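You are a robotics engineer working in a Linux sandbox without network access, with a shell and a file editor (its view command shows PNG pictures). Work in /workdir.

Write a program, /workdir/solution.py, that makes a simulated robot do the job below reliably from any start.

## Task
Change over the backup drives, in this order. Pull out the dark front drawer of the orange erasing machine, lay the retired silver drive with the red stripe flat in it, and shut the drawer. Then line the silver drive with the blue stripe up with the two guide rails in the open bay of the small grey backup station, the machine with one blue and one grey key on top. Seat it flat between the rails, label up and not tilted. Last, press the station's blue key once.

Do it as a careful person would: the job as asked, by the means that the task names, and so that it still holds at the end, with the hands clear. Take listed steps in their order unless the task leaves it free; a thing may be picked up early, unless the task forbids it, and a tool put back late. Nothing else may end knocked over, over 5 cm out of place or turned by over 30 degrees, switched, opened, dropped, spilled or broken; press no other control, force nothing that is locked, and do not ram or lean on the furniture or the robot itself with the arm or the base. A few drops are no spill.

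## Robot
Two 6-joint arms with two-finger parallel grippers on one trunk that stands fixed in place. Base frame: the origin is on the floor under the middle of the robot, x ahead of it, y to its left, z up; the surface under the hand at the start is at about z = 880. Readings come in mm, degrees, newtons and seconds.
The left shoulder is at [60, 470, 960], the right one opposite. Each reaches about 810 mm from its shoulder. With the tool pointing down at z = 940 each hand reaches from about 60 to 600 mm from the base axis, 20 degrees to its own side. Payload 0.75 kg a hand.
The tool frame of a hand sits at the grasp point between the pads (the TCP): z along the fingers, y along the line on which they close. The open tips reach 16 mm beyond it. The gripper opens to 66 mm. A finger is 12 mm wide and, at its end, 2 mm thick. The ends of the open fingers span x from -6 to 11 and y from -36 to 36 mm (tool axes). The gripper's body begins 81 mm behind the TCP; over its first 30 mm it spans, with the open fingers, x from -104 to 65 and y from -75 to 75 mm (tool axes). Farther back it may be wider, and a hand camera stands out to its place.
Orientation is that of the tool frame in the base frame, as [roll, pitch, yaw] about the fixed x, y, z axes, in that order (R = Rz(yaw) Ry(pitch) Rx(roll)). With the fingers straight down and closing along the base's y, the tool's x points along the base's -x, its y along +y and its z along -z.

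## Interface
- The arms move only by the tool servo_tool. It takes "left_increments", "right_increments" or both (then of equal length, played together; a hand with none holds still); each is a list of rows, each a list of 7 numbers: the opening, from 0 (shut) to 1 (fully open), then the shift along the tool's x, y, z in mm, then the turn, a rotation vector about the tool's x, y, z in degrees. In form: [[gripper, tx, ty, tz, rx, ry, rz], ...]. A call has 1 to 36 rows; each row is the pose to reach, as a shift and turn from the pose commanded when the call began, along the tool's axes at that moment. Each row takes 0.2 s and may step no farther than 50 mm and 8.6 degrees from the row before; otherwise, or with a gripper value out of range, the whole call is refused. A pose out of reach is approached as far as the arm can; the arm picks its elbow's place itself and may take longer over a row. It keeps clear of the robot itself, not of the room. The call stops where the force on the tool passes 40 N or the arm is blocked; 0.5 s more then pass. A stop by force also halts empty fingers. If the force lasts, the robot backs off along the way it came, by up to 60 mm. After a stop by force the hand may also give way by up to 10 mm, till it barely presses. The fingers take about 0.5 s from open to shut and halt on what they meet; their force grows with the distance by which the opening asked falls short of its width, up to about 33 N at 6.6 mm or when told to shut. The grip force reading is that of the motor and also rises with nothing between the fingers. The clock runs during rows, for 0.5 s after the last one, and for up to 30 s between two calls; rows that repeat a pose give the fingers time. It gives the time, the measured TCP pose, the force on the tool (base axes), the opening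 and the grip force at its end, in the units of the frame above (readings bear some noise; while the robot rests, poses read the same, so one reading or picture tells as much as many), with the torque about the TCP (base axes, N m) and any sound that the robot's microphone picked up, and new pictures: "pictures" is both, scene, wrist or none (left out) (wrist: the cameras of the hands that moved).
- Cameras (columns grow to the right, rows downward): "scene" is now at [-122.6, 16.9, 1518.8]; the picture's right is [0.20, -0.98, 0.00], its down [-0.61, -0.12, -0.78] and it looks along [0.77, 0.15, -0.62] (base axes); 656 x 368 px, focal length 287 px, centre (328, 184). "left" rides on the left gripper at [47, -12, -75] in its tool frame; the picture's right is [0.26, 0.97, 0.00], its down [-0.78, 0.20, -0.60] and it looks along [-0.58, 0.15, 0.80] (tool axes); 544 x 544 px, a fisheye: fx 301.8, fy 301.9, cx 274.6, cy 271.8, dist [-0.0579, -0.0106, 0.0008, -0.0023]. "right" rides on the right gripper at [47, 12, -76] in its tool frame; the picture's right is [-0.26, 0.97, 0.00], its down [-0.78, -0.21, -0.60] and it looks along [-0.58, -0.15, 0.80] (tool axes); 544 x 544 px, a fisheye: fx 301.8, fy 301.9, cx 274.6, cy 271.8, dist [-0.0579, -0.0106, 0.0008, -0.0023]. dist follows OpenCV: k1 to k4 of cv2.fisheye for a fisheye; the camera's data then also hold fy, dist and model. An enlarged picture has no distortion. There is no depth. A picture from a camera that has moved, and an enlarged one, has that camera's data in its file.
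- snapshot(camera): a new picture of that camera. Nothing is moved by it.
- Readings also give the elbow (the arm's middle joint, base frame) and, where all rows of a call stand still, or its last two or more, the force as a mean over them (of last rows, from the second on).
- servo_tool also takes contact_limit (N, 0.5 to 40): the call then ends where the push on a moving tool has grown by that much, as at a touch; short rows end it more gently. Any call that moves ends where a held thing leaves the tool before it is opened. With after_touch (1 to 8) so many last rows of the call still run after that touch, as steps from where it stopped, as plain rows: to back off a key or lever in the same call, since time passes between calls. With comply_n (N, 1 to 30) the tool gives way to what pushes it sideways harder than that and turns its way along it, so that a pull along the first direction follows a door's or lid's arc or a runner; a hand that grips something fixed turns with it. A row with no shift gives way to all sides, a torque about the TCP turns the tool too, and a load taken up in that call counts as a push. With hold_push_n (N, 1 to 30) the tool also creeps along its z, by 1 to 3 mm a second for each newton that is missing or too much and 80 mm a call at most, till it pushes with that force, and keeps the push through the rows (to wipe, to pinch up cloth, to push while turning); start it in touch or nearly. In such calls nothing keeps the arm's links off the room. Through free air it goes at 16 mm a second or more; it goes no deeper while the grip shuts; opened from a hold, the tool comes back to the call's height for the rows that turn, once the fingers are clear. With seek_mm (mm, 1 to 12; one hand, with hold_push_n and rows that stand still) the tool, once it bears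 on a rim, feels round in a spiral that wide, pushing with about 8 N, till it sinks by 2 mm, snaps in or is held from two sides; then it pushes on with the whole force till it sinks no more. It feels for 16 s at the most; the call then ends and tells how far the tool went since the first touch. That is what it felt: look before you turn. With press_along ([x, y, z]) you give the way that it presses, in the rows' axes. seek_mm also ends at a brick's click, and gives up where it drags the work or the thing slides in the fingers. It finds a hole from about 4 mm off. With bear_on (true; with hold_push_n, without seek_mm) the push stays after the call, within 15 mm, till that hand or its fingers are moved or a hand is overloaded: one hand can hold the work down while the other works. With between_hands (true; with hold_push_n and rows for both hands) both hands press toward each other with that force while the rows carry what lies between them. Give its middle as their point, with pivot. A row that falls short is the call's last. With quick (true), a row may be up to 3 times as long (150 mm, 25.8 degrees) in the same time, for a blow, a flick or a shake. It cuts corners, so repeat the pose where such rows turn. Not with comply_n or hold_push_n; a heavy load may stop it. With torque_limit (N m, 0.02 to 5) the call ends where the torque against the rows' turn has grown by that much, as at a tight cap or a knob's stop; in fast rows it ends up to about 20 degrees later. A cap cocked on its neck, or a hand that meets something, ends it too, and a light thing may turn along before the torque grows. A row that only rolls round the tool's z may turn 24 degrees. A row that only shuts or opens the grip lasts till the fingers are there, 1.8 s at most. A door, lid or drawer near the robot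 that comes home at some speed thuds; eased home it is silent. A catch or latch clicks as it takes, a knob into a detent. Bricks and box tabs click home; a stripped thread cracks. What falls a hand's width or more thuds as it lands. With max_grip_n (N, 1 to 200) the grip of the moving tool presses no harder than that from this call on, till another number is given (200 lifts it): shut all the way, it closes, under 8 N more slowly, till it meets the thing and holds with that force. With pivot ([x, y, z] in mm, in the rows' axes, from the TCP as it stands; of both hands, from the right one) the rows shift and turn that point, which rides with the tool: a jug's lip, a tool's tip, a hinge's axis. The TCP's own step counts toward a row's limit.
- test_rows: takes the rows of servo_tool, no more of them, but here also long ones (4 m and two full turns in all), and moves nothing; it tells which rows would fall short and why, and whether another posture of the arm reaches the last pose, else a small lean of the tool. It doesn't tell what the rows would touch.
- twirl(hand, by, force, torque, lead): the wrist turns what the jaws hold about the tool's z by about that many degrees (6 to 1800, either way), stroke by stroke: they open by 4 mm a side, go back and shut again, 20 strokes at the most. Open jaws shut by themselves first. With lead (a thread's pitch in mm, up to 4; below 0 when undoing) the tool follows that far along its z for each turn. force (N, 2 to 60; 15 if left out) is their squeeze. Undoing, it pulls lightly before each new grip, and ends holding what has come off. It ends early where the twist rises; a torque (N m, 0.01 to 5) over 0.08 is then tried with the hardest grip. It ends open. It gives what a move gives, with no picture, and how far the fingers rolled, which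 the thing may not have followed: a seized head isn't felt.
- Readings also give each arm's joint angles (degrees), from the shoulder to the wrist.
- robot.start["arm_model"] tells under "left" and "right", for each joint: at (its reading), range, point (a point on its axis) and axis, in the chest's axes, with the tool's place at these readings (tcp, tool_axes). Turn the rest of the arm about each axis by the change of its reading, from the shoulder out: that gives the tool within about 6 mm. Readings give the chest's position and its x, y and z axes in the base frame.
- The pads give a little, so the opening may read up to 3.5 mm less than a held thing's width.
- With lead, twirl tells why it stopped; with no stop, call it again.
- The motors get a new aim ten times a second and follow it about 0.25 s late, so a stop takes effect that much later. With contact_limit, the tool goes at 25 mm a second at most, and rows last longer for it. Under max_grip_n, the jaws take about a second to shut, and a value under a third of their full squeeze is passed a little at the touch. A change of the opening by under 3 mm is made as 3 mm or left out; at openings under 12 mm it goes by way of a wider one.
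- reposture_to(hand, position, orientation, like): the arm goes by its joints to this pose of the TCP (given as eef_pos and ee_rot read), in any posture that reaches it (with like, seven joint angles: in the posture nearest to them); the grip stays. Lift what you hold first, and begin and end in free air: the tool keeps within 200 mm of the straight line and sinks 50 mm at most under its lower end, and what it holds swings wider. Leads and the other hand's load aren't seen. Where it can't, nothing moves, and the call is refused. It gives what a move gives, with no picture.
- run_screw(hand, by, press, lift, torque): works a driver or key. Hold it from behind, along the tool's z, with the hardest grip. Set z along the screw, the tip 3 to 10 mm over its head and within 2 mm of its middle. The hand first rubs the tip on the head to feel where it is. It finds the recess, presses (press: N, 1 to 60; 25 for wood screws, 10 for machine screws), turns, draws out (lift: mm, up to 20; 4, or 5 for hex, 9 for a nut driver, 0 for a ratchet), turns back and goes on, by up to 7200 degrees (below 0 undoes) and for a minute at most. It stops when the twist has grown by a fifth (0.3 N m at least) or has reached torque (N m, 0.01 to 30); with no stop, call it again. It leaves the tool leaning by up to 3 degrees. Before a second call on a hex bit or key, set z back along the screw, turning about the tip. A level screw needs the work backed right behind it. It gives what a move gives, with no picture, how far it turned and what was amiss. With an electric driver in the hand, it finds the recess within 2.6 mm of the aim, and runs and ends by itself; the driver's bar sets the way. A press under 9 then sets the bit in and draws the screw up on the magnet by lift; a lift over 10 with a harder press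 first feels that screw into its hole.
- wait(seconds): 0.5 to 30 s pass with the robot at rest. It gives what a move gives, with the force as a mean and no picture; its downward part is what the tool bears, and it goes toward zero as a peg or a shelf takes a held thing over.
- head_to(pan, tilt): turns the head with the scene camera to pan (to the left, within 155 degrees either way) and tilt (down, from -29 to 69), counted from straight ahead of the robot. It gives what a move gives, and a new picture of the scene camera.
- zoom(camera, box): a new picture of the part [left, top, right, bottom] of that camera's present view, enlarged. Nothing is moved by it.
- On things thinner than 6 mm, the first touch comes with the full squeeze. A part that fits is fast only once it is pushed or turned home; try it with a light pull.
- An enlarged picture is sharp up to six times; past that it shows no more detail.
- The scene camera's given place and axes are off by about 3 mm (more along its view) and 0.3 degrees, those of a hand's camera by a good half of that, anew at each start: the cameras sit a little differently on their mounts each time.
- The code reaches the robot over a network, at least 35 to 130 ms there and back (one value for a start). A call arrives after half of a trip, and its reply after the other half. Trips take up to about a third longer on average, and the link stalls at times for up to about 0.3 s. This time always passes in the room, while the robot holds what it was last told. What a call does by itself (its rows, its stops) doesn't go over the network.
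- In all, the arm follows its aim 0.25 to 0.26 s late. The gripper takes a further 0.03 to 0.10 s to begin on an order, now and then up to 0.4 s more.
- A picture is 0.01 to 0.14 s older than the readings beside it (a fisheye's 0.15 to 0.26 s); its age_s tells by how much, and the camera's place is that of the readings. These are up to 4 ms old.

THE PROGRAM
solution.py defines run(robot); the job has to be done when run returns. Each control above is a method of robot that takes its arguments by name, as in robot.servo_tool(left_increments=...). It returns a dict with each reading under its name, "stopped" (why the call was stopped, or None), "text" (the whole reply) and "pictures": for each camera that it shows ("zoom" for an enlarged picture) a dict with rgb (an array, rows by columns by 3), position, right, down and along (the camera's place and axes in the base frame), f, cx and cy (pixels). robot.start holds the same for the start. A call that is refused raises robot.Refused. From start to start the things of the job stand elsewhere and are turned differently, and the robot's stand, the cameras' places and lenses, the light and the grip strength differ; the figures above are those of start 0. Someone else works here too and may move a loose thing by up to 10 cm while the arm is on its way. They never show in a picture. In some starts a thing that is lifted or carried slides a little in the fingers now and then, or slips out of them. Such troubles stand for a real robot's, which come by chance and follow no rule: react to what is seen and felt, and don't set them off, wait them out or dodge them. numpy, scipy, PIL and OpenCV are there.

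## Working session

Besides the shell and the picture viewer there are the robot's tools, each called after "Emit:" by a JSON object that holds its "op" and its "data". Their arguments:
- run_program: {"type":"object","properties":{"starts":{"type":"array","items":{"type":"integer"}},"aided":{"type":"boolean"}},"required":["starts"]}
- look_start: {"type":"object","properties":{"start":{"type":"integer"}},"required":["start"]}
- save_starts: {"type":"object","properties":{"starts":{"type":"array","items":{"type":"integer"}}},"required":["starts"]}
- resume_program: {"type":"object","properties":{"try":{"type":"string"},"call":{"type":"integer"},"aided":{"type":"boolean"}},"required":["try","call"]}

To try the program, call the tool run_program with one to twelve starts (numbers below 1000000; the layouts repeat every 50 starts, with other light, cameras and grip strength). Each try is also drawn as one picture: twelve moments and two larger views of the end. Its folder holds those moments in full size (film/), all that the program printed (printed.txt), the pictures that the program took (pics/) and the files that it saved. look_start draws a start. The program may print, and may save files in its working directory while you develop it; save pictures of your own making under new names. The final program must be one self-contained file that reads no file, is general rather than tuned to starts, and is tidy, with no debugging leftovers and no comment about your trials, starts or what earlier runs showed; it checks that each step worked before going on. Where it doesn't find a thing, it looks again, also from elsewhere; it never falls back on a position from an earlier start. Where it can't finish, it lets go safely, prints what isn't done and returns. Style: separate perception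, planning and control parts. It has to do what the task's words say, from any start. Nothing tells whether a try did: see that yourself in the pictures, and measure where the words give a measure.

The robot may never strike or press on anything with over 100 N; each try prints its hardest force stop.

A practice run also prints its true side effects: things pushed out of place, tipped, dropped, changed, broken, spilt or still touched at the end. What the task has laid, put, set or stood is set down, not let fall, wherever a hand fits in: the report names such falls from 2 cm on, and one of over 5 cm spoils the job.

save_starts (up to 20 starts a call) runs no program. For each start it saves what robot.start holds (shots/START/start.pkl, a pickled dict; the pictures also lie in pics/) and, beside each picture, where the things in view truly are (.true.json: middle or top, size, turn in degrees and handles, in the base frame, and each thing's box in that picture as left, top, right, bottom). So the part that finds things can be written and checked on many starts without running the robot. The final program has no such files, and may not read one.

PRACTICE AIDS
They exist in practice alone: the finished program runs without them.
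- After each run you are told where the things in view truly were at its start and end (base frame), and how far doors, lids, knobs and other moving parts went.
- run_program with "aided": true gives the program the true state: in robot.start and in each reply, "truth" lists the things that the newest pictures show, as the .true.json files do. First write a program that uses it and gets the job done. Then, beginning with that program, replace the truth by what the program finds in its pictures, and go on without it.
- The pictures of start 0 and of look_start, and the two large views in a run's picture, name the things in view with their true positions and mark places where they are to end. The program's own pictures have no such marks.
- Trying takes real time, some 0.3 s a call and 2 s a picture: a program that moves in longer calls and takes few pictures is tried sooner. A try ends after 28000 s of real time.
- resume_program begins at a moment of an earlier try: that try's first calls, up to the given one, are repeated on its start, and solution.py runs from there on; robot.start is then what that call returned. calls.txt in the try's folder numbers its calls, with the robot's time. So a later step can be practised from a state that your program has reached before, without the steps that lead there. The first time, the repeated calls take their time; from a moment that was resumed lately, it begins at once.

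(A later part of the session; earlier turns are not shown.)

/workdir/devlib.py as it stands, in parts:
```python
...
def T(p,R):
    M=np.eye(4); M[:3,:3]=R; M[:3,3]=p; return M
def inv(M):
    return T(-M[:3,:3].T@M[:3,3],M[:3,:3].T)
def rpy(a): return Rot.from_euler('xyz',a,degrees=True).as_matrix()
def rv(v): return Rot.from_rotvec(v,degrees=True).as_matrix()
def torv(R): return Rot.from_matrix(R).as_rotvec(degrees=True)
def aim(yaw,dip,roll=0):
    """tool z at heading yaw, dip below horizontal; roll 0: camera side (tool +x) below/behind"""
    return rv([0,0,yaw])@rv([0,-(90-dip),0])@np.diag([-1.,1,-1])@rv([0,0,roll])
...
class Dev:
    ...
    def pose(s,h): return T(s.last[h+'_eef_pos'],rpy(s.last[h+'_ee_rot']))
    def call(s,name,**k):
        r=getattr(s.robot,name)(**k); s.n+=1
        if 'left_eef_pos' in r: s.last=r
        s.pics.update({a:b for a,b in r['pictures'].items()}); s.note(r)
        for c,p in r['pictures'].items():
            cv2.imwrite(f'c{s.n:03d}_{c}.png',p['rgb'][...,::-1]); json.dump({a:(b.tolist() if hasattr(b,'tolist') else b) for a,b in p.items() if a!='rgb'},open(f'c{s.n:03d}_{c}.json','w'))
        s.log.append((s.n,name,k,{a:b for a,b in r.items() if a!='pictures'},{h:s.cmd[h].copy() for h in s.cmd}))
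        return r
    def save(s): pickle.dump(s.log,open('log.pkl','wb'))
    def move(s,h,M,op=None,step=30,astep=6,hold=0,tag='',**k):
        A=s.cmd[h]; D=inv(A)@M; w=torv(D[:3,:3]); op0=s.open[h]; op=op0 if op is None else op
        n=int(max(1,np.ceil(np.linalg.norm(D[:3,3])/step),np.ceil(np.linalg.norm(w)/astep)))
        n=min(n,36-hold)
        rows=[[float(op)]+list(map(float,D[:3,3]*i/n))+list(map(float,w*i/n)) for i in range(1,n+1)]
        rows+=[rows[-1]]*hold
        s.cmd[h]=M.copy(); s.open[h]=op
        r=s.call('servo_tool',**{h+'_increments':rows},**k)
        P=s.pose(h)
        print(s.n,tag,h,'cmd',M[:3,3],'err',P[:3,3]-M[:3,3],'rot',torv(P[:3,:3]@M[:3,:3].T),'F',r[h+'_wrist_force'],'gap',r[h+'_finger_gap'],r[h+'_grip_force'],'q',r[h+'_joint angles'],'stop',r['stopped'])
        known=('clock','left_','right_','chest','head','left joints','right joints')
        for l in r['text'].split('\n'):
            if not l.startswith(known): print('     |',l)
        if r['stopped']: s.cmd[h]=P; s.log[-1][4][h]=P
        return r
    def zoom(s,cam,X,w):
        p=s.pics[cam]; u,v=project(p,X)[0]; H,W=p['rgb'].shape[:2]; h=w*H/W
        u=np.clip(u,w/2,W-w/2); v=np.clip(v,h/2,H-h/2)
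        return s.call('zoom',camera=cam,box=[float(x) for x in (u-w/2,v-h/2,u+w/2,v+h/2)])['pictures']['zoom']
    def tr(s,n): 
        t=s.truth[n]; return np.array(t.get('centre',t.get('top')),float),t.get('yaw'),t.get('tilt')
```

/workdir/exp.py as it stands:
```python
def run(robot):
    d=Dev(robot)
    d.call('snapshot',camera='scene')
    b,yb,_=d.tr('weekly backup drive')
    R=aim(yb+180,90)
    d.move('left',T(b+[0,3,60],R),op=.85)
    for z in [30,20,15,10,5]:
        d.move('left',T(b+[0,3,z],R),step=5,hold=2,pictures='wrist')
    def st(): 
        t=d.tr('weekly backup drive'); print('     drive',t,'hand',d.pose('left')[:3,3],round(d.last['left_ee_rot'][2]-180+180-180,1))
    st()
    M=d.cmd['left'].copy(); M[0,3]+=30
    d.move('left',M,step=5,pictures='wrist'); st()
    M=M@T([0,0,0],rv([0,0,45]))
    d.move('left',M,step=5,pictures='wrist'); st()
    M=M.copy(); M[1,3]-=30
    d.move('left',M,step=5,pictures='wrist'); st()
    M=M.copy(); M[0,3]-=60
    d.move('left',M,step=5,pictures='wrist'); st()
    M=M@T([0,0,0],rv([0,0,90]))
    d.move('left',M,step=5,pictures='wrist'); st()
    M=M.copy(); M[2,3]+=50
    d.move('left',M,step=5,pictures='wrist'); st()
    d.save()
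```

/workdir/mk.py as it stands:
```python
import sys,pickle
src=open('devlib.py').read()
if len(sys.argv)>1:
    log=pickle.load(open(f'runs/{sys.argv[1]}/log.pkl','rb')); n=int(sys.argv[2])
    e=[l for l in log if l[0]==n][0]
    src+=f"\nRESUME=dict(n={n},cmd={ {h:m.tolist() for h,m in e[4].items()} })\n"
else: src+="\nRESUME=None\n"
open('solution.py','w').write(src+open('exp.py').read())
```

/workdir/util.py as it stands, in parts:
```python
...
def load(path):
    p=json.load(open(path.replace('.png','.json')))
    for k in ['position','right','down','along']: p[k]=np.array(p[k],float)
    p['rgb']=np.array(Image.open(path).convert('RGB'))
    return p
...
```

Emit:
{"op": "resume_program", "data": {"try": "005_start0", "call": 40, "aided": true}}

```text
start 0: the program ran to its end; ended at 90 s after 13 calls; force stops 1, the hardest at 42 N; side effects: none; picture: runs/006_start0/film.png
truly, at the start (base frame, mm): degausser tray middle [506.0, -50.0, 928.0], slid to 0.0 (shut 0.0, open 145.0); retired drive middle [316.0, 112.0, 885.0], turned 160.0 degrees; weekly backup drive middle [291.0, 269.0, 885.0], turned -131.0 degrees; backup station bay top [577.0, 250.0, 920.0], turned -90.0 degrees; backup station backup key middle [665.0, 278.0, 968.0], slid to -0.0 (shut 0.0, open 2.0); drive crusher lever middle [506.0, -420.0, 1241.0], turned to -0.0 degrees (shut 0.0, open 52.0); voice recorder middle [305.0, 460.0, 889.0], turned -76.0 degrees; drive crusher ram middle [540.0, -420.0, 972.0], slid to 0.0 (shut 0.0, open 30.0); backup station middle [595.0, 250.0, 922.0], turned -90.0 degrees; backup station verify key middle [665.0, 222.0, 968.0], slid to -0.0 (shut 0.0, open 2.0); microfiche drawer middle [392.0, 171.0, 740.0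], slid to 0.0 (shut 0.0, open 343.0); recorder charger middle [601.0, 450.0, 900.0], turned -90.0 degrees; degausser erase key middle [462.0, -120.0, 1015.0], slid to -0.0 (shut 0.0, open 2.0); dictation deck erase key middle [490.0, 595.0, 928.0], slid to -0.0 (shut 0.0, open 2.0); degausser middle [595.0, -50.0, 965.0], turned -90.0 degrees
truly, at the end (base frame, mm): degausser tray middle [361.0, -50.0, 928.0], slid to 145.0 (shut 0.0, open 145.0); retired drive middle [316.0, 112.0, 885.0], turned 160.0 degrees; degausser tray inside top [399.0, -50.0, 919.0], turned -90.0 degrees; weekly backup drive middle [245.0, 268.0, 885.0], turned -124.0 degrees; backup station bay top [577.0, 250.0, 920.0], turned -90.0 degrees; backup station backup key middle [665.0, 278.0, 968.0], slid to -0.0 (shut 0.0, open 2.0); voice recorder middle [305.0, 460.0, 889.0], turned -76.0 degrees; microfiche drawer middle [392.0, 171.0, 740.0], slid to 0.0 (shut 0.0, open 343.0); degausser power switch middle [459.0, 51.0, 938.0], slid to 0.0 (shut 0.0, open 12.0); degausser erase key middle [462.0, -120.0, 1015.0], slid to -0.0 (shut 0.0, open 2.0); drive crusher lever middle [506.0, -420.0, 1241.0], turned to -0.0 degrees (shut 0.0, open 52.0); backup station middle [595.0, 250.0, 922.0], turned -90.0 degrees; drive crusher ram middle [540.0, -420.0, 972.0], slid to 0.0 (shut 0.0, open 30.0); cassette drawer middle [392.0, 171.0, 595.0], slid to 0.0 (shut 0.0, open 343.0); index d drawer middle [404.0, 547.0, 742.0], slid to 0.0 (shut 0.0, open 343.0); backup station verify key middle [665.0, 222.0, 968.0], slid to -0.0 (shut 0.0, open 2.0)
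truly, parts that move: degausser tray slides from 0 (shut) to 145 (open) mm: 0 at the start, 0 to 145 on the way, 145 at the end; backup station backup key slides from 0 (shut) to 2 (open) mm: -0 at the start, -0 to -0 on the way, -0 at the end; drive crusher lever turns from 0 (shut) to 52 (open) degrees: -0 at the start, -0 to -0 on the way, -0 at the end; drive crusher ram slides from 0 (shut) to 30 (open) mm: 0 at the start, 0 to 0 on the way, 0 at the end; backup station verify key slides from 0 (shut) to 2 (open) mm: -0 at the start, -0 to -0 on the way, -0 at the end; microfiche drawer slides from 0 (shut) to 343 (open) mm: 0 at the start, 0 to 0 on the way, 0 at the end; degausser erase key slides from 0 (shut) to 2 (open) mm: -0 at the start, -0 to -0 on the way, -0 at the end; dictation deck erase key slides from 0 (shut) to 2 (open) mm: -0 at the start, -0 to -0 on the way, -0 at the end
 stop None
46  left cmd [291. 272. 895.] err [ 3.3 -2.3 11.4] rot [-0.7 -1.  -0.1] F [2.0, -0.8, 24.3] gap 56.8 2.8 q [40.6, -2.2, 0.0, 123.6, 0.0, 57.5, 89.4] stop None
47  left cmd [291. 272. 890.] err [ 3.2 -2.3 16.5] rot [-0.9 -1.  -0.1] F [-4.8, 3.0, 2.6] gap 56.1 0.6 q [40.5, -2.3, 0.0, 123.7, 0.0, 57.3, 89.4] stop stopped in row 3 (left hand): the force on the tool passed its limit at 42 N (the readings are from after the stop); the commanded pose is now the measured one
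     | stops so far: 1, the hardest at 42 N
     | stopped in row 3 (left hand): the force on the tool passed its limit at 42 N (the readings are from after the stop); the commanded pose is now the measured one
     drive (array([291., 269., 885.]), -131.0, 0) hand [294.2 269.7 906.5] -311.1
48  left cmd [324.2 269.7 906.5] err [-1.   0.5  1.8] rot [-0.1 -0.3 -0. ] F [-11.6, 6.7, -2.0] gap 56.1 0.0 q [37.2, 1.2, 0.0, 119.0, 0.0, 58.2, 86.0] stop None
     | stops so far: 1, the hardest at 42 N
     drive (array([291., 269., 885.]), -131.0, 0) hand [323.2 270.2 908.3] -311.1
49  left cmd [324.2 269.7 906.5] err [-0.5  0.2  1.8] rot [-0.4 -0.3  0.2] F [-5.8, 2.6, 2.7] gap 56.1 0.1 q [37.1, 1.2, 0.0, 119.0, 0.3, 58.1, 41.0] stop None
     | stops so far: 1, the hardest at 42 N
     drive (array([291., 269., 885.]), -131.0, 0) hand [323.7 269.9 908.3] -355.9
50  left cmd [324.2 239.7 906.5] err [0.1 1.1 1.7] rot [-0.5 -0.2 -0. ] F [-10.0, 10.3, -1.3] gap 56.1 0.1 q [40.8, 4.4, 0.0, 115.0, 0.3, 59.0, 44.5] stop None
     | stops so far: 1, the hardest at 42 N
     drive (array([291., 269., 885.]), -131.0, 0) hand [324.3 240.8 908.2] -356.1
51  left cmd [264.2 239.7 906.5] err [ 4.7 -0.6  0.5] rot [-0.1 -0.4 -0.3] F [12.6, -9.1, 5.2] gap 55.8 0.0 q [48.1, -2.0, 0.0, 123.2, -0.4, 57.2, 51.9] stop None
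     | stops so far: 1, the hardest at 42 N
     drive (array([241., 268., 885.]), -124.0, 0) hand [268.9 239.1 907. ] -356.4
52  left cmd [264.2 239.7 906.5] err [ 1.5 -0.9 -0.1] rot [ 0.  -0.2  0.4] F [-0.3, 0.0, 1.0] gap 56.1 0.1 q [48.6, -2.2, 0.0, 123.4, -0.4, 57.3, -37.0] stop None
     | stops so far: 1, the hardest at 42 N
     drive (array([245., 268., 885.]), -124.0, 0) hand [265.7 238.8 906.4] -85.7
53  left cmd [264.2 239.7 956.5] err [-0.3  2.  -9.5] rot [1.4 0.9 0.1] F [0.8, -0.7, -10.1] gap 56.1 0.0 q [48.5, -5.4, 0.0, 118.4, -0.4, 67.3, -37.3] stop None
     | stops so far: 1, the hardest at 42 N
     drive (array([245., 268., 885.]), -124.0, 0) hand [263.9 241.7 947. ] -86.0
```

```bash
cd /workdir; python3 - <<'E'
s=open('exp.py').read()
s=s.replace("[30,20,15,10,5]","[30,20,15]")
open('exp.py','w').write(s)
s=open('devlib.py').read()
s=s.replace("'right joints')","'right joints','stops so far','stopped in')")
open('devlib.py','w').write(s)
E
python3 mk.py 005_start0 40
```

```text
(no output)
```

Emit:
{"op": "resume_program", "data": {"try": "005_start0", "call": 40, "aided": true}}

```text
start 0: the program ran to its end; ended at 88 s after 11 calls; force stops 0; side effects: none; picture: runs/007_start0/film.png
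truly, at the start (base frame, mm): degausser tray middle [506.0, -50.0, 928.0], slid to 0.0 (shut 0.0, open 145.0); retired drive middle [316.0, 112.0, 885.0], turned 160.0 degrees; weekly backup drive middle [291.0, 269.0, 885.0], turned -131.0 degrees; backup station bay top [577.0, 250.0, 920.0], turned -90.0 degrees; backup station backup key middle [665.0, 278.0, 968.0], slid to -0.0 (shut 0.0, open 2.0); drive crusher lever middle [506.0, -420.0, 1241.0], turned to -0.0 degrees (shut 0.0, open 52.0); voice recorder middle [305.0, 460.0, 889.0], turned -76.0 degrees; drive crusher ram middle [540.0, -420.0, 972.0], slid to 0.0 (shut 0.0, open 30.0); backup station middle [595.0, 250.0, 922.0], turned -90.0 degrees; backup station verify key middle [665.0, 222.0, 968.0], slid to -0.0 (shut 0.0, open 2.0); microfiche drawer middle [392.0, 171.0, 740.0], slid to 0.0 (shut 0.0, open 343.0); recorder charger middle [601.0, 450.0, 900.0], turned -90.0 degrees; degausser erase key middle [462.0, -120.0, 1015.0], slid to -0.0 (shut 0.0, open 2.0); dictation deck erase key middle [490.0, 595.0, 928.0], slid to -0.0 (shut 0.0, open 2.0); degausser middle [595.0, -50.0, 965.0], turned -90.0 degrees
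truly, at the end (base frame, mm): degausser tray middle [361.0, -50.0, 928.0], slid to 145.0 (shut 0.0, open 145.0); retired drive middle [316.0, 112.0, 885.0], turned 160.0 degrees; degausser tray inside top [399.0, -50.0, 919.0], turned -90.0 degrees; weekly backup drive middle [308.0, 235.0, 885.0], turned -136.0 degrees; backup station bay top [577.0, 250.0, 920.0], turned -90.0 degrees; backup station backup key middle [665.0, 278.0, 968.0], slid to -0.0 (shut 0.0, open 2.0); voice recorder middle [305.0, 460.0, 889.0], turned -76.0 degrees; microfiche drawer middle [392.0, 171.0, 740.0], slid to 0.0 (shut 0.0, open 343.0); degausser power switch middle [459.0, 51.0, 938.0], slid to 0.0 (shut 0.0, open 12.0); degausser erase key middle [462.0, -120.0, 1015.0], slid to -0.0 (shut 0.0, open 2.0); drive crusher lever middle [506.0, -420.0, 1241.0], turned to -0.0 degrees (shut 0.0, open 52.0); backup station middle [595.0, 250.0, 922.0], turned -90.0 degrees; drive crusher ram middle [540.0, -420.0, 972.0], slid to 0.0 (shut 0.0, open 30.0); cassette drawer middle [392.0, 171.0, 595.0], slid to 0.0 (shut 0.0, open 343.0); index d drawer middle [404.0, 547.0, 742.0], slid to 0.0 (shut 0.0, open 343.0); backup station verify key middle [665.0, 222.0, 968.0], slid to -0.0 (shut 0.0, open 2.0)
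truly, parts that move: degausser tray slides from 0 (shut) to 145 (open) mm: 0 at the start, 0 to 145 on the way, 145 at the end; backup station backup key slides from 0 (shut) to 2 (open) mm: -0 at the start, -0 to -0 on the way, -0 at the end; drive crusher lever turns from 0 (shut) to 52 (open) degrees: -0 at the start, -0 to -0 on the way, -0 at the end; drive crusher ram slides from 0 (shut) to 30 (open) mm: 0 at the start, 0 to 0 on the way, 0 at the end; backup station verify key slides from 0 (shut) to 2 (open) mm: -0 at the start, -0 to -0 on the way, -0 at the end; microfiche drawer slides from 0 (shut) to 343 (open) mm: 0 at the start, 0 to 0 on the way, 0 at the end; degausser erase key slides from 0 (shut) to 2 (open) mm: -0 at the start, -0 to -0 on the way, -0 at the end; dictation deck erase key slides from 0 (shut) to 2 (open) mm: -0 at the start, -0 to -0 on the way, -0 at the end
42  left cmd [291. 272. 945.] err [ 1.1 -2.5 -2.7] rot [ 0.5  0.5 -0.5] F [11.7, -11.5, -0.7] gap 56.1 0.0 q [40.8, -4.7, 0.0, 118.6, -0.1, 66.7, 89.3] stop None
43  left cmd [291. 272. 915.] err [ 1.8 -1.5  6.5] rot [-0.6 -0.8 -0.1] F [0.7, -0.8, 7.0] gap 56.1 0.1 q [40.6, -3.9, 0.0, 122.1, 0.0, 60.8, 89.5] stop None
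44  left cmd [291. 272. 905.] err [ 1.8 -1.9  6.9] rot [-0.5 -0.7 -0.2] F [0.1, -1.6, 7.8] gap 56.1 0.1 q [40.6, -2.9, 0.0, 123.1, 0.0, 58.8, 89.5] stop None
45  left cmd [291. 272. 900.] err [ 2.7 -2.2  6.5] rot [-0.6 -0.8 -0.1] F [1.0, -2.1, 7.4] gap 56.1 0.0 q [40.6, -2.2, 0.0, 123.5, 0.0, 57.7, 89.5] stop None
     drive (array([291., 269., 885.]), -131.0, 0) hand [293.7 269.8 906.5] -311.1
46  left cmd [321. 272. 900.] err [-2.4 -2.4  6. ] rot [-0.7 -0.5  0.2] F [-15.3, 8.0, 8.3] gap 56.4 1.4 q [37.6, 1.3, 0.0, 119.3, 0.4, 58.6, 86.5] stop None
     drive (array([315., 269., 885.]), -131.0, 0) hand [318.6 269.6 906. ] -310.8
47  left cmd [321. 272. 900.] err [-2.6 -3.5  6.4] rot [-0.9 -0.3  0.6] F [-4.2, -3.8, 11.7] gap 55.8 0.1 q [37.6, 1.4, 0.0, 119.2, 0.6, 58.7, 41.9] stop None
     drive (array([328., 275., 885.]), -134.0, 0) hand [318.4 268.5 906.4] -355.4
48  left cmd [321. 242. 900.] err [2.8 4.3 6.6] rot [-0.4 -0.9 -0. ] F [-9.4, 11.2, 6.4] gap 56.4 1.5 q [40.4, 4.3, 0.0, 115.4, -0.3, 59.3, 44.6] stop None
     drive (array([332., 255., 885.]), -134.0, 0) hand [323.8 246.3 906.6] -356.0
49  left cmd [261. 242. 900.] err [ 9.1 -2.1  6.9] rot [-0.9 -1.7 -0.5] F [15.6, -8.0, 15.6] gap 55.8 0.1 q [48.0, -2.1, 0.0, 123.3, -0.7, 57.0, 51.8] stop None
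     drive (array([280., 249., 885.]), -133.0, 0) hand [270.1 239.9 906.9] -356.5
50  left cmd [261. 242. 900.] err [ 3.2 -1.8  6. ] rot [-0.5 -0.7  0.8] F [0.1, -0.7, 9.0] gap 55.8 0.0 q [48.6, -2.1, 0.0, 123.6, -0.3, 57.7, -36.5] stop None
     drive (array([308., 234., 885.]), -136.0, 0) hand [264.2 240.2 906. ] -85.2
51  left cmd [261. 242. 950.] err [-0.7  2.8 -8.3] rot [1.4 0.7 0. ] F [0.3, 0.1, -10.9] gap 56.1 0.0 q [48.6, -5.1, 0.0, 119.2, -0.4, 67.4, -37.3] stop None
     drive (array([308., 235., 885.]), -136.0, 0) hand [260.3 244.8 941.7] -86.0
```

```bash
cd /workdir; cat > kin.py <<'E'
from devlib import *
from scipy.optimize import least_squares
S=pickle.load(open('shots/0/start.pkl','rb'))
def fk(h,q):
    m=S['arm_model'][h]; M=np.eye(4)
    for a,p,w,v in zip(m['at'],m['point'],m['axis'],q):
        R=rv(np.array(w)*(v-a)); M=M@T(np.array(p)-R@p,R)
    return T([0,0,960],np.eye(3))@M@T(m['tcp'],Rot.from_matrix(np.array(m['tool_axes']).T).as_matrix())
def ik(h,M,q0):
    idx=[0,1,3,4,5,6]
    def f(x):
        q=np.zeros(7); q[idx]=x; A=fk(h,q)
        return np.r_[A[:3,3]-M[:3,3],3*torv(A[:3,:3]@M[:3,:3].T),1e-3*(x-np.array(q0)[idx])]
    r=least_squares(f,np.array(q0)[idx]); q=np.zeros(7); q[idx]=r.x
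    return q,np.linalg.norm(r.fun[:6])
def path(h,poses,q,n=10,verbose=False):
    A=fk(h,q)
    for name,B in poses:
        D=inv(A)@B; w=torv(D[:3,:3]); qs=[]; em=0
        for i in range(1,n+1):
            q,e=ik(h,A@T(D[:3,3]*i/n,rv(w*i/n)),q); qs.append(q); em=max(em,e)
        qs=np.array(qs); print(f'{name:10s}',q,'min|j6|',abs(qs[:,5]).min().round(),'j5',qs[:,4].min().round(),qs[:,4].max().round(),'j7',qs[:,6].min().round(),qs[:,6].max().round(),'err',round(em,1)); A=B
    return q
if __name__=='__main__':
    q0=S['left_joint angles']
    print(aim(0,20,90),aim(0,20,-90))
    for roll in [90,-90]:
      for ex,dy in [(200,-50),(200,-150),(250,-150)]:
        print('roll',roll,ex,dy)
        path('left',[('down',T([ex+50,dy+160,960],aim(0,90,roll))),('grasp',T([ex-20,dy+160,905],aim(0,18,roll))),('mid',T([ex+120,dy+160,960],aim(-45,30,roll))),('tray',T([ex+185,dy+10,955],aim(-90,30,roll))),('rel',T([ex+185,dy+10,945],aim(-90,60,roll)))],q0)
        path('left',[('down',T([ex+50,dy+300,960],aim(0,90,roll))),('grasp',T([ex-20,dy+300,905],aim(0,18,roll))),('bay',T([ex+275,dy+300,950],aim(0,18,roll))),('push',T([ex+315,dy+300,935],aim(0,45,roll))),('key',T([ex+460,dy+328,985],aim(-25,55,roll)))],q0)
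E
python3 kin.py
```

```text
[[-0.   0.3  0.9]
 [ 1.   0.   0. ]
 [-0.   0.9 -0.3]] [[-0.  -0.3  0.9]
 [-1.   0.   0. ]
 [-0.  -0.9 -0.3]]
roll 90 200 -50
down       [ 62.2  11.6   0.   94.3  -0.   74.2 -27.9] min|j6| 74.0 j5 -0.0 0.0 j7 -28.0 32.0 err 0.0
grasp      [101.   25.7   0.  116.7 -70.4  82.3  52.8] min|j6| 62.0 j5 -70.0 -7.0 j7 -21.0 53.0 err 0.0
mid        [  59.9   -1.4    0.   133.5 -130.5   17.1   49.3] min|j6| 17.0 j5 -130.0 -75.0 j7 43.0 51.0 err 0.0
tray       [  46.    29.8    0.    87.2 -285.2   38.5  173.4] min|j6| 11.0 j5 -285.0 -148.0 j7 63.0 173.0 err 0.0
rel        [  51.6   36.7    0.    62.4 -338.7   58.4  224. ] min|j6| 38.0 j5 -339.0 -292.0 j7 180.0 224.0 err 0.0
down       [ 49.2  -9.3   0.  120.   -0.   69.4 -40.9] min|j6| 69.0 j5 -0.0 0.0 j7 -41.0 30.0 err 0.0
grasp      [107.6  10.8   0.  146.4 -66.9  80.   68. ] min|j6| 56.0 j5 -67.0 -7.0 j7 -33.0 68.0 err 0.0
bay        [  44.4   12.1    0.   127.7 -115.6   47.6   52.2] min|j6| 48.0 j5 -116.0 -73.0 j7 52.0 67.0 err 0.0
push       [ 35.   13.9   0.  108.5 -54.7  29.9 -12.9] min|j6| 29.0 j5 -112.0 -55.0 j7 -13.0 48.0 err 0.0
key        [  16.1   34.1    0.    60.9    6.5   50.5 -101.5] min|j6| 28.0 j5 -48.0 7.0 j7 -101.0 -23.0 err 0.0
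roll 90 200 -150
down       [ 67.6  29.5   0.   66.7  -0.   83.9 -22.5] min|j6| 84.0 j5 -0.0 0.0 j7 -22.0 33.0 err 0.0
grasp      [ 98.6  38.6   0.   90.9 -70.7  85.1  39.9] min|j6| 70.0 j5 -71.0 -7.0 j7 -18.0 40.0 err 0.0
mid        [  67.8   12.7    0.   114.  -102.8   20.2   25.5] min|j6| 20.0 j5 -103.0 -74.0 j7 25.0 39.0 err 0.0
tray       [  53.4   45.     0.    59.6 -300.9   37.   196.5] min|j6| 3.0 j5 -301.0 -108.0 j7 27.0 196.0 err 0.0
rel        [  57.6   64.4    0.    11.2 -344.2   75.7  238. ] min|j6| 39.0 j5 -344.0 -308.0 j7 203.0 238.0 err 12.7
down       [ 59.3   5.3   0.  102.8  -0.   71.9 -30.7] min|j6| 72.0 j5 -0.0 0.0 j7 -31.0 31.0 err 0.0
grasp      [102.3  21.2   0.  125.7 -69.9  81.5  57.3] min|j6| 59.0 j5 -70.0 -7.0 j7 -24.0 57.0 err 0.0
bay        [  54.9   22.5    0.   109.9 -100.3   52.3   40.2] min|j6| 52.0 j5 -100.0 -74.0 j7 40.0 56.0 err 0.0
push       [ 45.6  24.5   0.   91.6 -50.4  41.  -11.8] min|j6| 40.0 j5 -97.0 -50.0 j7 -12.0 37.0 err 0.0
key        [ 26.1  44.6   0.   42.1  -0.8  58.3 -88.7] min|j6| 38.0 j5 -46.0 -1.0 j7 -89.0 -20.0 err 0.0
roll 90 250 -150
down       [ 62.4  34.6   0.   58.   -0.   87.5 -27.6] min|j6| 87.0 j5 -0.0 0.0 j7 -28.0 32.0 err 0.0
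grasp      [ 92.5  37.9   0.   92.3 -74.5  80.4  39.2] min|j6| 67.0 j5 -75.0 -7.0 j7 -23.0 39.0 err 0.0
mid        [  60.9   16.1    0.   108.8 -105.6   14.3   24.2] min|j6| 14.0 j5 -106.0 -78.0 j7 24.0 38.0 err 0.0
tray       [  49.4   54.     0.    42.4 -126.9  -44.8   23.4] min|j6| 2.0 j5 -127.0 -66.0 j7 -26.0 39.0 err 0.0
rel        [  53.9   65.3    0.    11.2 -162.6  -71.3   54.2] min|j6| 48.0 j5 -163.0 -133.0 j7 29.0 54.0 err 31.0
down       [ 53.1  10.3   0.   96.1  -0.   73.6 -36.9] min|j6| 74.0 j5 -0.0 0.0 j7 -37.0 30.0 err 0.0
grasp      [ 93.6  20.4   0.  127.3 -77.2  76.8  56.7] min|j6| 56.0 j5 -77.0 -7.0 j7 -31.0 57.0 err 0.0
bay        [  49.3   26.9    0.   102.1 -101.7   47.5   36.8] min|j6| 47.0 j5 -102.0 -81.0 j7 37.0 55.0 err 0.0
push       [ 41.3  31.    0.   80.6 -45.3  41.1 -20.9] min|j6| 38.0 j5 -98.0 -45.0 j7 -21.0 33.0 err 0.0
key        [ 24.   61.6   0.   11.2   0.5  68.7 -91. ] min|j6| 40.0 j5 -40.0 1.0 j7 -91.0 -29.0 err 14.3
roll -90 200 -50
down       [ 62.2  11.6   0.   94.3   0.   74.1 152.1] min|j6| 74.0 j5 0.0 0.0 j7 50.0 152.0 err 0.0
grasp      [101.   25.7   0.  116.7 -70.4  82.3 232.8] min|j6| 62.0 j5 -70.0 -7.0 j7 159.0 233.0 err 0.0
mid        [  59.9   -1.4    0.   133.6 -130.8   17.   229.6] min|j6| 17.0 j5 -131.0 -75.0 j7 223.0 231.0 err 0.0
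tray       [  46.    29.8    0.    87.1 -285.2   38.6  353.4] min|j6| 11.0 j5 -285.0 -148.0 j7 243.0 353.0 err 0.0
rel        [  51.6   36.7    0.    62.3 -338.6   58.5  403.9] min|j6| 39.0 j5 -339.0 -292.0 j7 360.0 404.0 err 0.0
down       [ 49.2  -9.4   0.  120.    0.   69.3 139.1] min|j6| 69.0 j5 0.0 0.0 j7 48.0 139.0 err 0.0
grasp      [107.6  10.8   0.  146.4 -67.   80.  248. ] min|j6| 56.0 j5 -67.0 -6.0 j7 147.0 248.0 err 0.0
bay        [  44.3   12.1    0.   127.7 -115.7   47.5  232.3] min|j6| 48.0 j5 -116.0 -73.0 j7 232.0 247.0 err 0.0
push       [ 35.   13.9   0.  108.5 -54.7  29.8 167.1] min|j6| 29.0 j5 -113.0 -55.0 j7 167.0 229.0 err 0.0
key        [16.1 34.1  0.  60.9  6.6 50.5 78.4] min|j6| 27.0 j5 -48.0 7.0 j7 78.0 157.0 err 0.0
roll -90 200 -150
down       [ 67.6  29.5   0.   66.7   0.   83.8 157.5] min|j6| 84.0 j5 0.0 0.0 j7 51.0 158.0 err 0.0
grasp      [ 98.6  38.6   0.   90.9 -70.7  85.  220. ] min|j6| 70.0 j5 -71.0 -7.0 j7 162.0 220.0 err 0.0
mid        [  67.8   12.7    0.   114.  -103.    20.1  205.6] min|j6| 20.0 j5 -103.0 -74.0 j7 206.0 219.0 err 0.0
tray       [  53.4   45.     0.    59.6 -300.9   37.1  376.4] min|j6| 3.0 j5 -301.0 -109.0 j7 208.0 376.0 err 0.0
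rel        [  57.6   64.4    0.    11.2 -344.1   75.7  418. ] min|j6| 39.0 j5 -344.0 -308.0 j7 383.0 418.0 err 12.7
down       [ 59.3   5.3   0.  102.8   0.   71.8 149.2] min|j6| 72.0 j5 0.0 0.0 j7 49.0 149.0 err 0.0
grasp      [102.3  21.2   0.  125.8 -70.   81.5 237.4] min|j6| 59.0 j5 -70.0 -7.0 j7 156.0 237.0 err 0.0
bay        [  54.9   22.5    0.   110.  -100.3   52.2  220.3] min|j6| 52.0 j5 -100.0 -74.0 j7 220.0 236.0 err 0.0
push       [ 45.6  24.5   0.   91.6 -50.4  40.9 168.2] min|j6| 40.0 j5 -97.0 -50.0 j7 168.0 217.0 err 0.0
key        [26.1 44.6  0.  42.1 -0.7 58.2 91.3] min|j6| 38.0 j5 -46.0 -1.0 j7 91.0 160.0 err 0.0
roll -90 250 -150
down       [ 62.4  34.5   0.   58.1   0.   87.4 152.4] min|j6| 87.0 j5 0.0 0.0 j7 50.0 152.0 err 0.0
grasp      [ 92.5  37.9   0.   92.3 -74.6  80.3 219.2] min|j6| 67.0 j5 -75.0 -7.0 j7 157.0 219.0 err 0.0
mid        [  60.9   16.1    0.   108.9 -105.8   14.3  204.4] min|j6| 14.0 j5 -106.0 -78.0 j7 204.0 218.0 err 0.0
tray       [  49.4   54.     0.    42.4 -126.9  -44.9  203.4] min|j6| 2.0 j5 -128.0 -67.0 j7 155.0 220.0 err 0.0
rel        [  53.9   65.3    0.    11.2 -162.5  -71.4  234.2] min|j6| 48.0 j5 -162.0 -133.0 j7 209.0 234.0 err 31.0
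down       [ 53.1  10.3   0.   96.1   0.   73.6 143.1] min|j6| 74.0 j5 0.0 0.0 j7 48.0 143.0 err 0.0
grasp      [ 93.6  20.4   0.  127.3 -77.3  76.7 236.8] min|j6| 55.0 j5 -77.0 -7.0 j7 149.0 237.0 err 0.0
bay        [  49.3   26.9    0.   102.1 -101.8   47.4  216.9] min|j6| 47.0 j5 -102.0 -81.0 j7 217.0 235.0 err 0.0
push       [ 41.3  31.    0.   80.6 -45.3  41.  159.1] min|j6| 38.0 j5 -98.0 -45.0 j7 159.0 213.0 err 0.0
key        [24.  61.6  0.  11.2  0.6 68.7 89. ] min|j6| 40.0 j5 -40.0 1.0 j7 89.0 151.0 err 14.2
```

```bash
cd /workdir; cat > joints.py <<'E'
from kin import *
import sys
idx=[0,1,3,4,5,6]
def jac(h,q):
    A=fk(h,q); J=[]
    for i in idx:
        r=np.array(q,float); r[i]+=.01; B=fk(h,r); J.append(np.r_[B[:3,3]-A[:3,3],torv(B[:3,:3]@A[:3,:3].T)]/.01)
    return np.array(J).T
if __name__=='__main__':
  np.set_printoptions(precision=2,suppress=True,linewidth=200)
  prev={}
  for run in sys.argv[1:]:
    for n,name,k,r,cmd in pickle.load(open(f'runs/{run}/log.pkl','rb')):
        if name!='servo_tool' or r['stopped'] or 'hold_push_n' in k: continue
        h='left' if 'left_increments' in k else 'right'
        q=np.array(r[h+'_joint angles']); P=T(r[h+'_eef_pos'],rpy(r[h+'_ee_rot'])); C=cmd[h]
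        J=jac(h,q); dq=np.linalg.solve(J,np.r_[C[:3,3]-P[:3,3],torv(C[:3,:3]@P[:3,:3].T)])
        Js=J.copy(); Js[:3]*=180/np.pi/1000
        tau=-Js.T@np.r_[r[h+'_wrist_force'],r[h+'_torque']]
        mv=(q-prev.get(h,q))[idx]; prev[h]=q
        print(n,h[0],'mv',mv.round(0),'dq',dq,'tau',tau,'fk',np.linalg.norm(fk(h,q)[:3,3]-P[:3,3]).round(1))
E
python3 joints.py 004_start0 007_start0; python3 joints.py 005_start0 | head -12
```

```text
2 l mv [0. 0. 0. 0. 0. 0.] dq [ 0.1  -1.09  0.13 -0.13 -0.11  0.32] tau [0.03 0.19 4.57 0.09 2.58 0.07] fk 0.4
4 l mv [  0.   0.   9.   0. -12.   0.] dq [ 0.08  0.49  0.35 -0.13 -0.07  0.32] tau [-0.24  1.86  2.13 -0.15 -0.05 -0.  ] fk 0.3
6 l mv [  0.   3.   6.   0. -10.   0.] dq [-0.09  0.68  0.53 -0.07 -0.36  0.14] tau [ 0.29  2.22  2.26  0.22 -0.1   0.06] fk 0.4
8 l mv [  0.   0.   0.   0.  -0. -45.] dq [-0.02  0.61  0.17 -0.16 -0.19  0.04] tau [-0.15  1.7   1.44  0.04 -0.34  0.02] fk 0.2
10 l mv [ -0.   0.   0.   0.  -0. -45.] dq [ 0.1   0.45  0.12 -0.13  0.06  0.15] tau [-0.62  0.67 -0.04 -0.3  -0.15 -0.01] fk 0.3
12 l mv [  0.   0.   0.  -0.  -0. 135.] dq [-0.02  0.44  0.05  0.06  0.12  0.36] tau [0.01 1.27 2.01 0.02 0.3  0.01] fk 0.3
14 l mv [ 13.  24. -31.  -0.   8. -31.] dq [ 0.29  0.46 -0.71  0.28  0.56  0.  ] tau [ 0.31 -1.33 -5.62 -0.04 -3.24 -0.1 ] fk 0.4
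16 l mv [  0.   0.  -1.   0.   1. -90.] dq [-0.08  0.41 -0.25  0.26  0.01 -0.05] tau [-0.07 -0.72 -3.65 -0.11 -2.13 -0.01] fk 0.2
18 l mv [ 0.  0. -6. -0.  9. 90.] dq [-0.05 -1.85 -0.31  0.31  0.03  0.21] tau [ 0.08 -3.4  -1.51  0.1   0.84  0.06] fk 0.3
20 l mv [-24. -32.  15.   0.  16. -24.] dq [-0.36 -1.28  0.94 -0.   -0.23 -0.36] tau [-0.2  -0.3   3.47 -0.08  2.73 -0.06] fk 0.4
21 r mv [0. 0. 0. 0. 0. 0.] dq [-0.94  0.04 -0.35  0.69  0.03 -0.81] tau [ 0.04 -0.75 -3.76  0.   -1.47  0.1 ] fk 0.3
22 r mv [ 35.  41. -13. -58. -34.  57.] dq [-0.07 -0.29 -0.96  0.17 -0.42 -0.05] tau [ 2.72 -0.06 -3.96 -1.12 -3.29 -0.02] fk 0.7
23 r mv [-4.  6.  2. -5. -8.  7.] dq [-0.14 -0.61  0.31  0.6  -0.53 -0.11] tau [-0.48  2.44  2.15  0.72 -0.02 -0.03] fk 0.5
42 l mv [ 10.   9.  21.  -0. -30.  59.] dq [-0.29 -1.1   0.67  0.12 -0.27  0.16] tau [-0.4   0.03  5.03 -0.12  3.23  0.07] fk 0.7
43 l mv [-0.  1.  4.  0. -6.  0.] dq [-0.05  0.81  0.46  0.1  -0.27 -0.  ] tau [-0.09  1.9   1.95  0.06 -0.05  0.04] fk 0.5
44 l mv [ 0.  1.  1.  0. -2.  0.] dq [-0.11  0.79  0.59  0.11 -0.48  0.04] tau [-0.4   2.15  2.14 -0.08 -0.05  0.05] fk 0.5
45 l mv [ 0.  1.  0.  0. -1.  0.] dq [-0.04  0.68  0.63  0.11 -0.31  0.  ] tau [-0.31  2.08  2.37 -0.1   0.14  0.02] fk 0.2
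46 l mv [-3.  4. -4.  0.  1. -3.] dq [-0.44  1.14 -0.11 -0.28 -0.24 -0.51] tau [-0.93  1.74 -3.89 -0.52 -3.44 -0.07] fk 0.3
47 l mv [  0.   0.  -0.   0.   0. -45.] dq [-0.44  1.07  0.06 -0.61 -0.38 -0.73] tau [-1.66  3.25  2.16 -0.84 -0.71 -0.17] fk 0.5
48 l mv [ 3.  3. -4. -1.  1.  3.] dq [ 0.69  1.32 -0.29  0.3  -0.03  0.55] tau [ 0.84  1.5  -3.28  0.5  -2.8   0.02] fk 0.5
49 l mv [ 8. -6.  8. -0. -2.  7.] dq [0.6  0.45 0.96 0.72 0.38 0.74] tau [1.77 5.12 9.31 1.26 2.75 0.15] fk 0.1
50 l mv [  1.   0.   0.   0.   1. -88.] dq [ 0.09  0.57  0.65  0.25 -0.33 -0.84] tau [ 0.04  2.77  2.51  0.    0.12 -0.16] fk 0.7
51 l mv [ 0. -3. -4. -0. 10. -1.] dq [ 0.   -1.14 -0.49  0.4   0.15 -0.17] tau [ 0.07 -2.98 -2.59  0.11  0.38  0.02] fk 0.2
27 r mv [0. 0. 0. 0. 0. 0.] dq [-0.12 -0.39 -0.74  0.74 -0.65 -0.09] tau [ 2.46  0.53 -3.56 -1.02 -3.06 -0.05] fk 0.4
28 r mv [ 1.  0. -1.  0. -1. -0.] dq [-0.92 -0.7  -0.1   0.66  0.28  0.33] tau [-0.69  0.29 -1.77 -0.61 -0.68  0.07] fk 0.5
29 r mv [ 0.  0.  0. -0.  0.  1.] dq [-0.2  -1.43  0.93  1.02  0.38  0.62] tau [-2.74  1.9   5.67  1.62  3.48  0.06] fk 0.2
30 r mv [ 1. -0.  1. -0.  1.  1.] dq [-0.23 -1.56  0.94  1.3   0.25  0.36] tau [-3.67  1.98  6.91  1.97  4.25 -0.  ] fk 0.3
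31 r mv [ 2. -1.  2. -0.  1.  2.] dq [-0.23 -1.44  0.64  1.44  0.51  0.11] tau [-3.72  1.2   7.33  2.06  4.63 -0.05] fk 0.5
32 r mv [ 7. -2.  5.  1.  5.  5.] dq [-0.01 -1.9   1.03  1.69  0.11  0.17] tau [-2.99  1.65  6.97  2.53  4.02  0.12] fk 0.5
33 r mv [ 5. -1.  2.  1.  3.  3.] dq [-0.06 -1.75  0.61  1.81  0.44 -0.11] tau [-3.64  0.82  7.29  2.53  4.63  0.03] fk 0.6
34 r mv [ 1. -0.  0.  0.  1.  1.] dq [ 0.2  -1.8   0.71  1.86  0.61  0.08] tau [-1.92  1.09  7.86  3.03  4.84  0.03] fk 0.4
35 r mv [ 0.  0.  0.  0.  0. -0.] dq [ 0.21 -1.83  0.75  1.85  0.59  0.16] tau [ 0.93 -0.11 -1.24 -0.26 -0.6   0.04] fk 0.3
36 r mv [ 7. -2. -0.  5.  8. -1.] dq [-0.05 -3.25 -0.06  0.78 -0.21 -0.39] tau [ 0.26 -3.56 -2.31 -1.19  0.81 -0.01] fk 0.2
37 r mv [-24. -60.  20.  40.  17. -51.] dq [-1.73 -0.54 -1.19  1.4  -0.06 -1.24] tau [-0.36 -1.53 -2.04 -0.64  0.54 -0.02] fk 0.3
39 l mv [0. 0. 0. 0. 0. 0.] dq [-0.25  0.25 -0.32  0.57  0.14 -0.57] tau [-0.62 -2.72 -6.82  0.46 -5.1  -0.03] fk 0.7
```

```bash
cd /workdir; python3 - <<'E'
s=open('devlib.py').read()
s=s.replace("""        print(s.n,tag,h,""","""        if not quiet or r['stopped']: print(s.n,tag,h,""")
s=s.replace("hold=0,tag='',**k)","hold=0,tag='',quiet=False,**k)")
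s=s.replace("    def zoom(s,","""    def goto(s,h,M,tol=1.2,atol=.6,tries=5,**k):
        s.move(h,M,quiet=True,**k)
        for i in range(tries):
            P=s.pose(h); e=M[:3,3]-P[:3,3]; w=torv(M[:3,:3]@P[:3,:3].T)
            if np.linalg.norm(e)<tol and np.linalg.norm(w)<atol: break
            C=s.cmd[h]; s.move(h,T(C[:3,3]+e,rv(w)@C[:3,:3]),quiet=True)
        P=s.pose(h); print(s.n,'goto',M[:3,3],'iters',i,'err',P[:3,3]-M[:3,3],torv(P[:3,:3]@M[:3,:3].T),'q',s.last[h+'_joint angles'])
    def zoom(s,""")
open('devlib.py','w').write(s)
E
cat > exp.py <<'E'
def run(robot):
    d=Dev(robot)
    d.call('snapshot',camera='scene')
    def st(): print('     drive',d.tr('weekly backup drive'),'hand',d.pose('left')[:3,3],d.last['left_ee_rot'])
    def W(M): return T(M[:3,3]+[1,1,.5],M[:3,:3]@rv([0,0,3.1]))
    # profile pictures
    c=d.pics['scene']['position']; X=np.array([230,150,1050.]); v=(c-X)/np.linalg.norm(c-X)
    z=np.cross(v,[0,0,1.]); z/=np.linalg.norm(z); z*=-np.sign(z[1])
    b,yb,_=d.tr('weekly backup drive')
    D=T([b[0],b[1],889.5],rv([0,0,yb]))
    # pin and swing CCW
    a,bb=-1,1
    pin=np.array([a*24,bb*39,0.]); s=66.; out=np.array([a*50-pin[0],0,0]); out[1]=-bb*np.sqrt(s*s-out[0]**2); out/=s
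    best=None
    y=out
    R=np.stack([np.cross(y,[0,0,-1.]),y,[0,0,-1.]],1)@rv([5,0,0])
    print('tilt check',R[:,1])
    if R[2,1]>0: R=R@rv([-10,0,0])
    Hd=T(pin-R@[0,-34,16],R)
    H=D@Hd
    up=lambda M,z:T(M[:3,3]+[0,0,z],M[:3,:3])
    d.move('left',W(up(H,60)),op=1)
    d.goto('left',W(up(H,15)))
    d.move('left',up(d.cmd['left'],-17),step=4,pictures='wrist',hold=1); st()
    base=d.cmd['left'].copy()
    for ang in [10,20,35,50]:
        G=T(D[:3,3],rv([0,0,ang]))@T(-D[:3,3],np.eye(3))
        d.move('left',G@base,astep=3,pictures='wrist'); st()
    d.move('left',up(d.cmd['left'],45),pictures='wrist'); st()
    # drag
    b,yb,_=d.tr('weekly backup drive')
    H=T([b[0]+5,b[1],905.5],aim(0,90,90))
    d.move('left',W(up(H,30)),op=0)
    d.goto('left',W(up(H,12)))
    d.move('left',up(d.cmd['left'],-14),step=4,pictures='wrist',hold=1); st()
    M=d.cmd['left'].copy(); M[0,3]+=218-b[0]-6
    d.move('left',M,step=6,pictures='wrist'); st()
    d.move('left',up(d.cmd['left'],45),pictures='both'); st()
    d.save()
E
python3 mk.py 005_start0 40
```

```text
(no output)
```

Emit:
{"op": "resume_program", "data": {"try": "005_start0", "call": 40, "aided": true}}

```text
start 0: the program ran to its end; ended at 94 s after 20 calls; force stops 0; side effects: none; picture: runs/008_start0/film.png
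truly, at the start (base frame, mm): degausser tray middle [506.0, -50.0, 928.0], slid to 0.0 (shut 0.0, open 145.0); retired drive middle [316.0, 112.0, 885.0], turned 160.0 degrees; weekly backup drive middle [291.0, 269.0, 885.0], turned -131.0 degrees; backup station bay top [577.0, 250.0, 920.0], turned -90.0 degrees; backup station backup key middle [665.0, 278.0, 968.0], slid to -0.0 (shut 0.0, open 2.0); drive crusher lever middle [506.0, -420.0, 1241.0], turned to -0.0 degrees (shut 0.0, open 52.0); voice recorder middle [305.0, 460.0, 889.0], turned -76.0 degrees; drive crusher ram middle [540.0, -420.0, 972.0], slid to 0.0 (shut 0.0, open 30.0); backup station middle [595.0, 250.0, 922.0], turned -90.0 degrees; backup station verify key middle [665.0, 222.0, 968.0], slid to -0.0 (shut 0.0, open 2.0); microfiche drawer middle [392.0, 171.0, 740.0], slid to 0.0 (shut 0.0, open 343.0); recorder charger middle [601.0, 450.0, 900.0], turned -90.0 degrees; degausser erase key middle [462.0, -120.0, 1015.0], slid to -0.0 (shut 0.0, open 2.0); dictation deck erase key middle [490.0, 595.0, 928.0], slid to -0.0 (shut 0.0, open 2.0); degausser middle [595.0, -50.0, 965.0], turned -90.0 degrees
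truly, at the end (base frame, mm): degausser tray middle [361.0, -50.0, 928.0], slid to 145.0 (shut 0.0, open 145.0); retired drive middle [316.0, 112.0, 885.0], turned 160.0 degrees; degausser tray inside top [399.0, -50.0, 919.0], turned -90.0 degrees; weekly backup drive middle [222.0, 269.0, 885.0], turned -89.0 degrees; backup station bay top [577.0, 250.0, 920.0], turned -90.0 degrees; backup station backup key middle [665.0, 278.0, 968.0], slid to -0.0 (shut 0.0, open 2.0); voice recorder middle [305.0, 460.0, 889.0], turned -76.0 degrees; microfiche drawer middle [392.0, 171.0, 740.0], slid to 0.0 (shut 0.0, open 343.0); degausser power switch middle [459.0, 51.0, 938.0], slid to 0.0 (shut 0.0, open 12.0); degausser erase key middle [462.0, -120.0, 1015.0], slid to -0.0 (shut 0.0, open 2.0); drive crusher lever middle [506.0, -420.0, 1241.0], turned to -0.0 degrees (shut 0.0, open 52.0); drive crusher ram middle [540.0, -420.0, 972.0], slid to 0.0 (shut 0.0, open 30.0); dictation cassette middle [275.0, 650.0, 884.0], turned -102.0 degrees; index d drawer middle [404.0, 547.0, 742.0], slid to 0.0 (shut 0.0, open 343.0); cassette drawer middle [392.0, 171.0, 595.0], slid to 0.0 (shut 0.0, open 343.0); backup station middle [595.0, 250.0, 922.0], turned -90.0 degrees
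truly, parts that move: degausser tray slides from 0 (shut) to 145 (open) mm: 0 at the start, 0 to 145 on the way, 145 at the end; backup station backup key slides from 0 (shut) to 2 (open) mm: -0 at the start, -0 to -0 on the way, -0 at the end; drive crusher lever turns from 0 (shut) to 52 (open) degrees: -0 at the start, -0 to -0 on the way, -0 at the end; drive crusher ram slides from 0 (shut) to 30 (open) mm: 0 at the start, 0 to 0 on the way, 0 at the end; backup station verify key slides from 0 (shut) to 2 (open) mm: -0 at the start, -0 to -0 on the way, -0 at the end; microfiche drawer slides from 0 (shut) to 343 (open) mm: 0 at the start, 0 to 0 on the way, 0 at the end; degausser erase key slides from 0 (shut) to 2 (open) mm: -0 at the start, -0 to -0 on the way, -0 at the end; dictation deck erase key slides from 0 (shut) to 2 (open) mm: -0 at the start, -0 to -0 on the way, -0 at the end
 -2.2, 0.0, 124.7, 3.5, 53.2, 52.5] stop None
     drive (array([291., 269., 885.]), -131.0, 0) hand [323.3 294.4 901.9] [-174.8, 0.2, -157.4]
46  left cmd [315.5 301.6 893.7] err [ 4.3 -7.8  7.6] rot [-1.3 -1.1 -1.2] F [10.9, -10.5, 11.3] gap 66.0 0.1 q [32.4, -3.0, 0.0, 125.8, 3.5, 52.0, 61.8] stop None
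     drive (array([291., 269., 885.]), -131.0, 0) hand [319.8 293.8 901.3] [-174.1, -0.1, -148.5]
47  left cmd [309.4 305.4 893.7] err [ 6.  -6.6  7.7] rot [-1.5 -1.2 -1. ] F [12.7, -10.7, 12.6] gap 66.0 0.3 q [32.5, -4.4, 0.0, 127.5, 2.7, 51.3, 72.5] stop None
     drive (array([291., 269., 885.]), -121.0, 0) hand [315.4 298.8 901.4] [-173.9, -0.5, -138.3]
48  left cmd [299.4 308.9 893.7] err [ 7.7 -6.3  7.7] rot [-1.2 -1.5 -1.1] F [8.3, -6.5, 8.3] gap 66.0 0.0 q [33.8, -6.3, 0.0, 129.6, 0.7, 50.6, 90.0] stop None
     drive (array([291., 268., 885.]), -106.0, 0) hand [307.1 302.6 901.4] [-173.9, -0.5, -123.4]
49  left cmd [288.8 309.7 893.7] err [ 7.8 -6.   7.9] rot [-1.2 -1.8 -1. ] F [9.4, -6.2, 8.8] gap 66.0 0.0 q [35.8, -8.0, 0.0, 131.5, -1.2, 50.3, 108.2] stop None
     drive (array([289., 266., 885.]), -91.0, 0) hand [296.6 303.7 901.6] [-173.7, -0.9, -108.3]
50  left cmd [288.8 309.7 938.7] err [-1.4  1.2 -8. ] rot [ 0.9  1.1 -0.1] F [0.8, -1.1, -9.7] gap 66.0 0.0 q [35.7, -11.1, 0.0, 127.9, -1.2, 60.5, 108.8] stop None
     drive (array([284., 270., 885.]), -89.0, 0) hand [287.4 310.9 930.7] [-177.1, 0.2, -107.4]
51  left cmd [290. 271. 936.] err [-1.2  1.7  1.4] rot [-0.3 -0.1  0.7] F [-9.3, 9.0, -3.1] gap 0.0 23.0 q [40.7, -5.7, 0.0, 120.8, 0.1, 64.6, -51.8] stop None
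57 goto [290. 271. 918.] iters 4 err [-0.7  1.2 -1.8] [ 0.4  0.2 -0.1] q [40.9, -3.1, 0.0, 122.4, -0.3, 61.2, -52.2]
58  left cmd [289.5 271.9 903.5] err [ 2.7 -1.9  6.1] rot [-0.5 -0.8 -0.3] F [1.1, -1.0, 6.6] gap 0.0 22.3 q [41.0, -2.6, 0.0, 123.3, -0.3, 58.6, -52.2] stop None
     drive (array([284., 270., 885.]), -89.0, 0) hand [292.2 270.  909.6] [179.3, 0.3, 86.7]
59  left cmd [217.5 271.9 903.5] err [ 7.  -1.9  2.4] rot [-0.1 -0.9 -0.3] F [13.0, -10.0, 8.6] gap 0.0 22.6 q [51.2, -10.5, 0.0, 132.8, -0.8, 57.3, -41.7] stop None
     drive (array([222., 269., 885.]), -89.0, 1) hand [224.5 270.  905.9] [179.2, -0.1, 86.7]
60  left cmd [217.5 271.9 948.5] err [-1.2  2.1 -7.3] rot [ 1.2  0.3 -0.3] F [1.3, -1.2, -9.5] gap 0.0 22.5 q [51.9, -14.5, 0.0, 129.0, -0.6, 66.9, -41.2] stop None
     drive (array([222., 269., 885.]), -89.0, 0) hand [216.3 274.  941.2] [-179.5, -1.4, 86.7]
```

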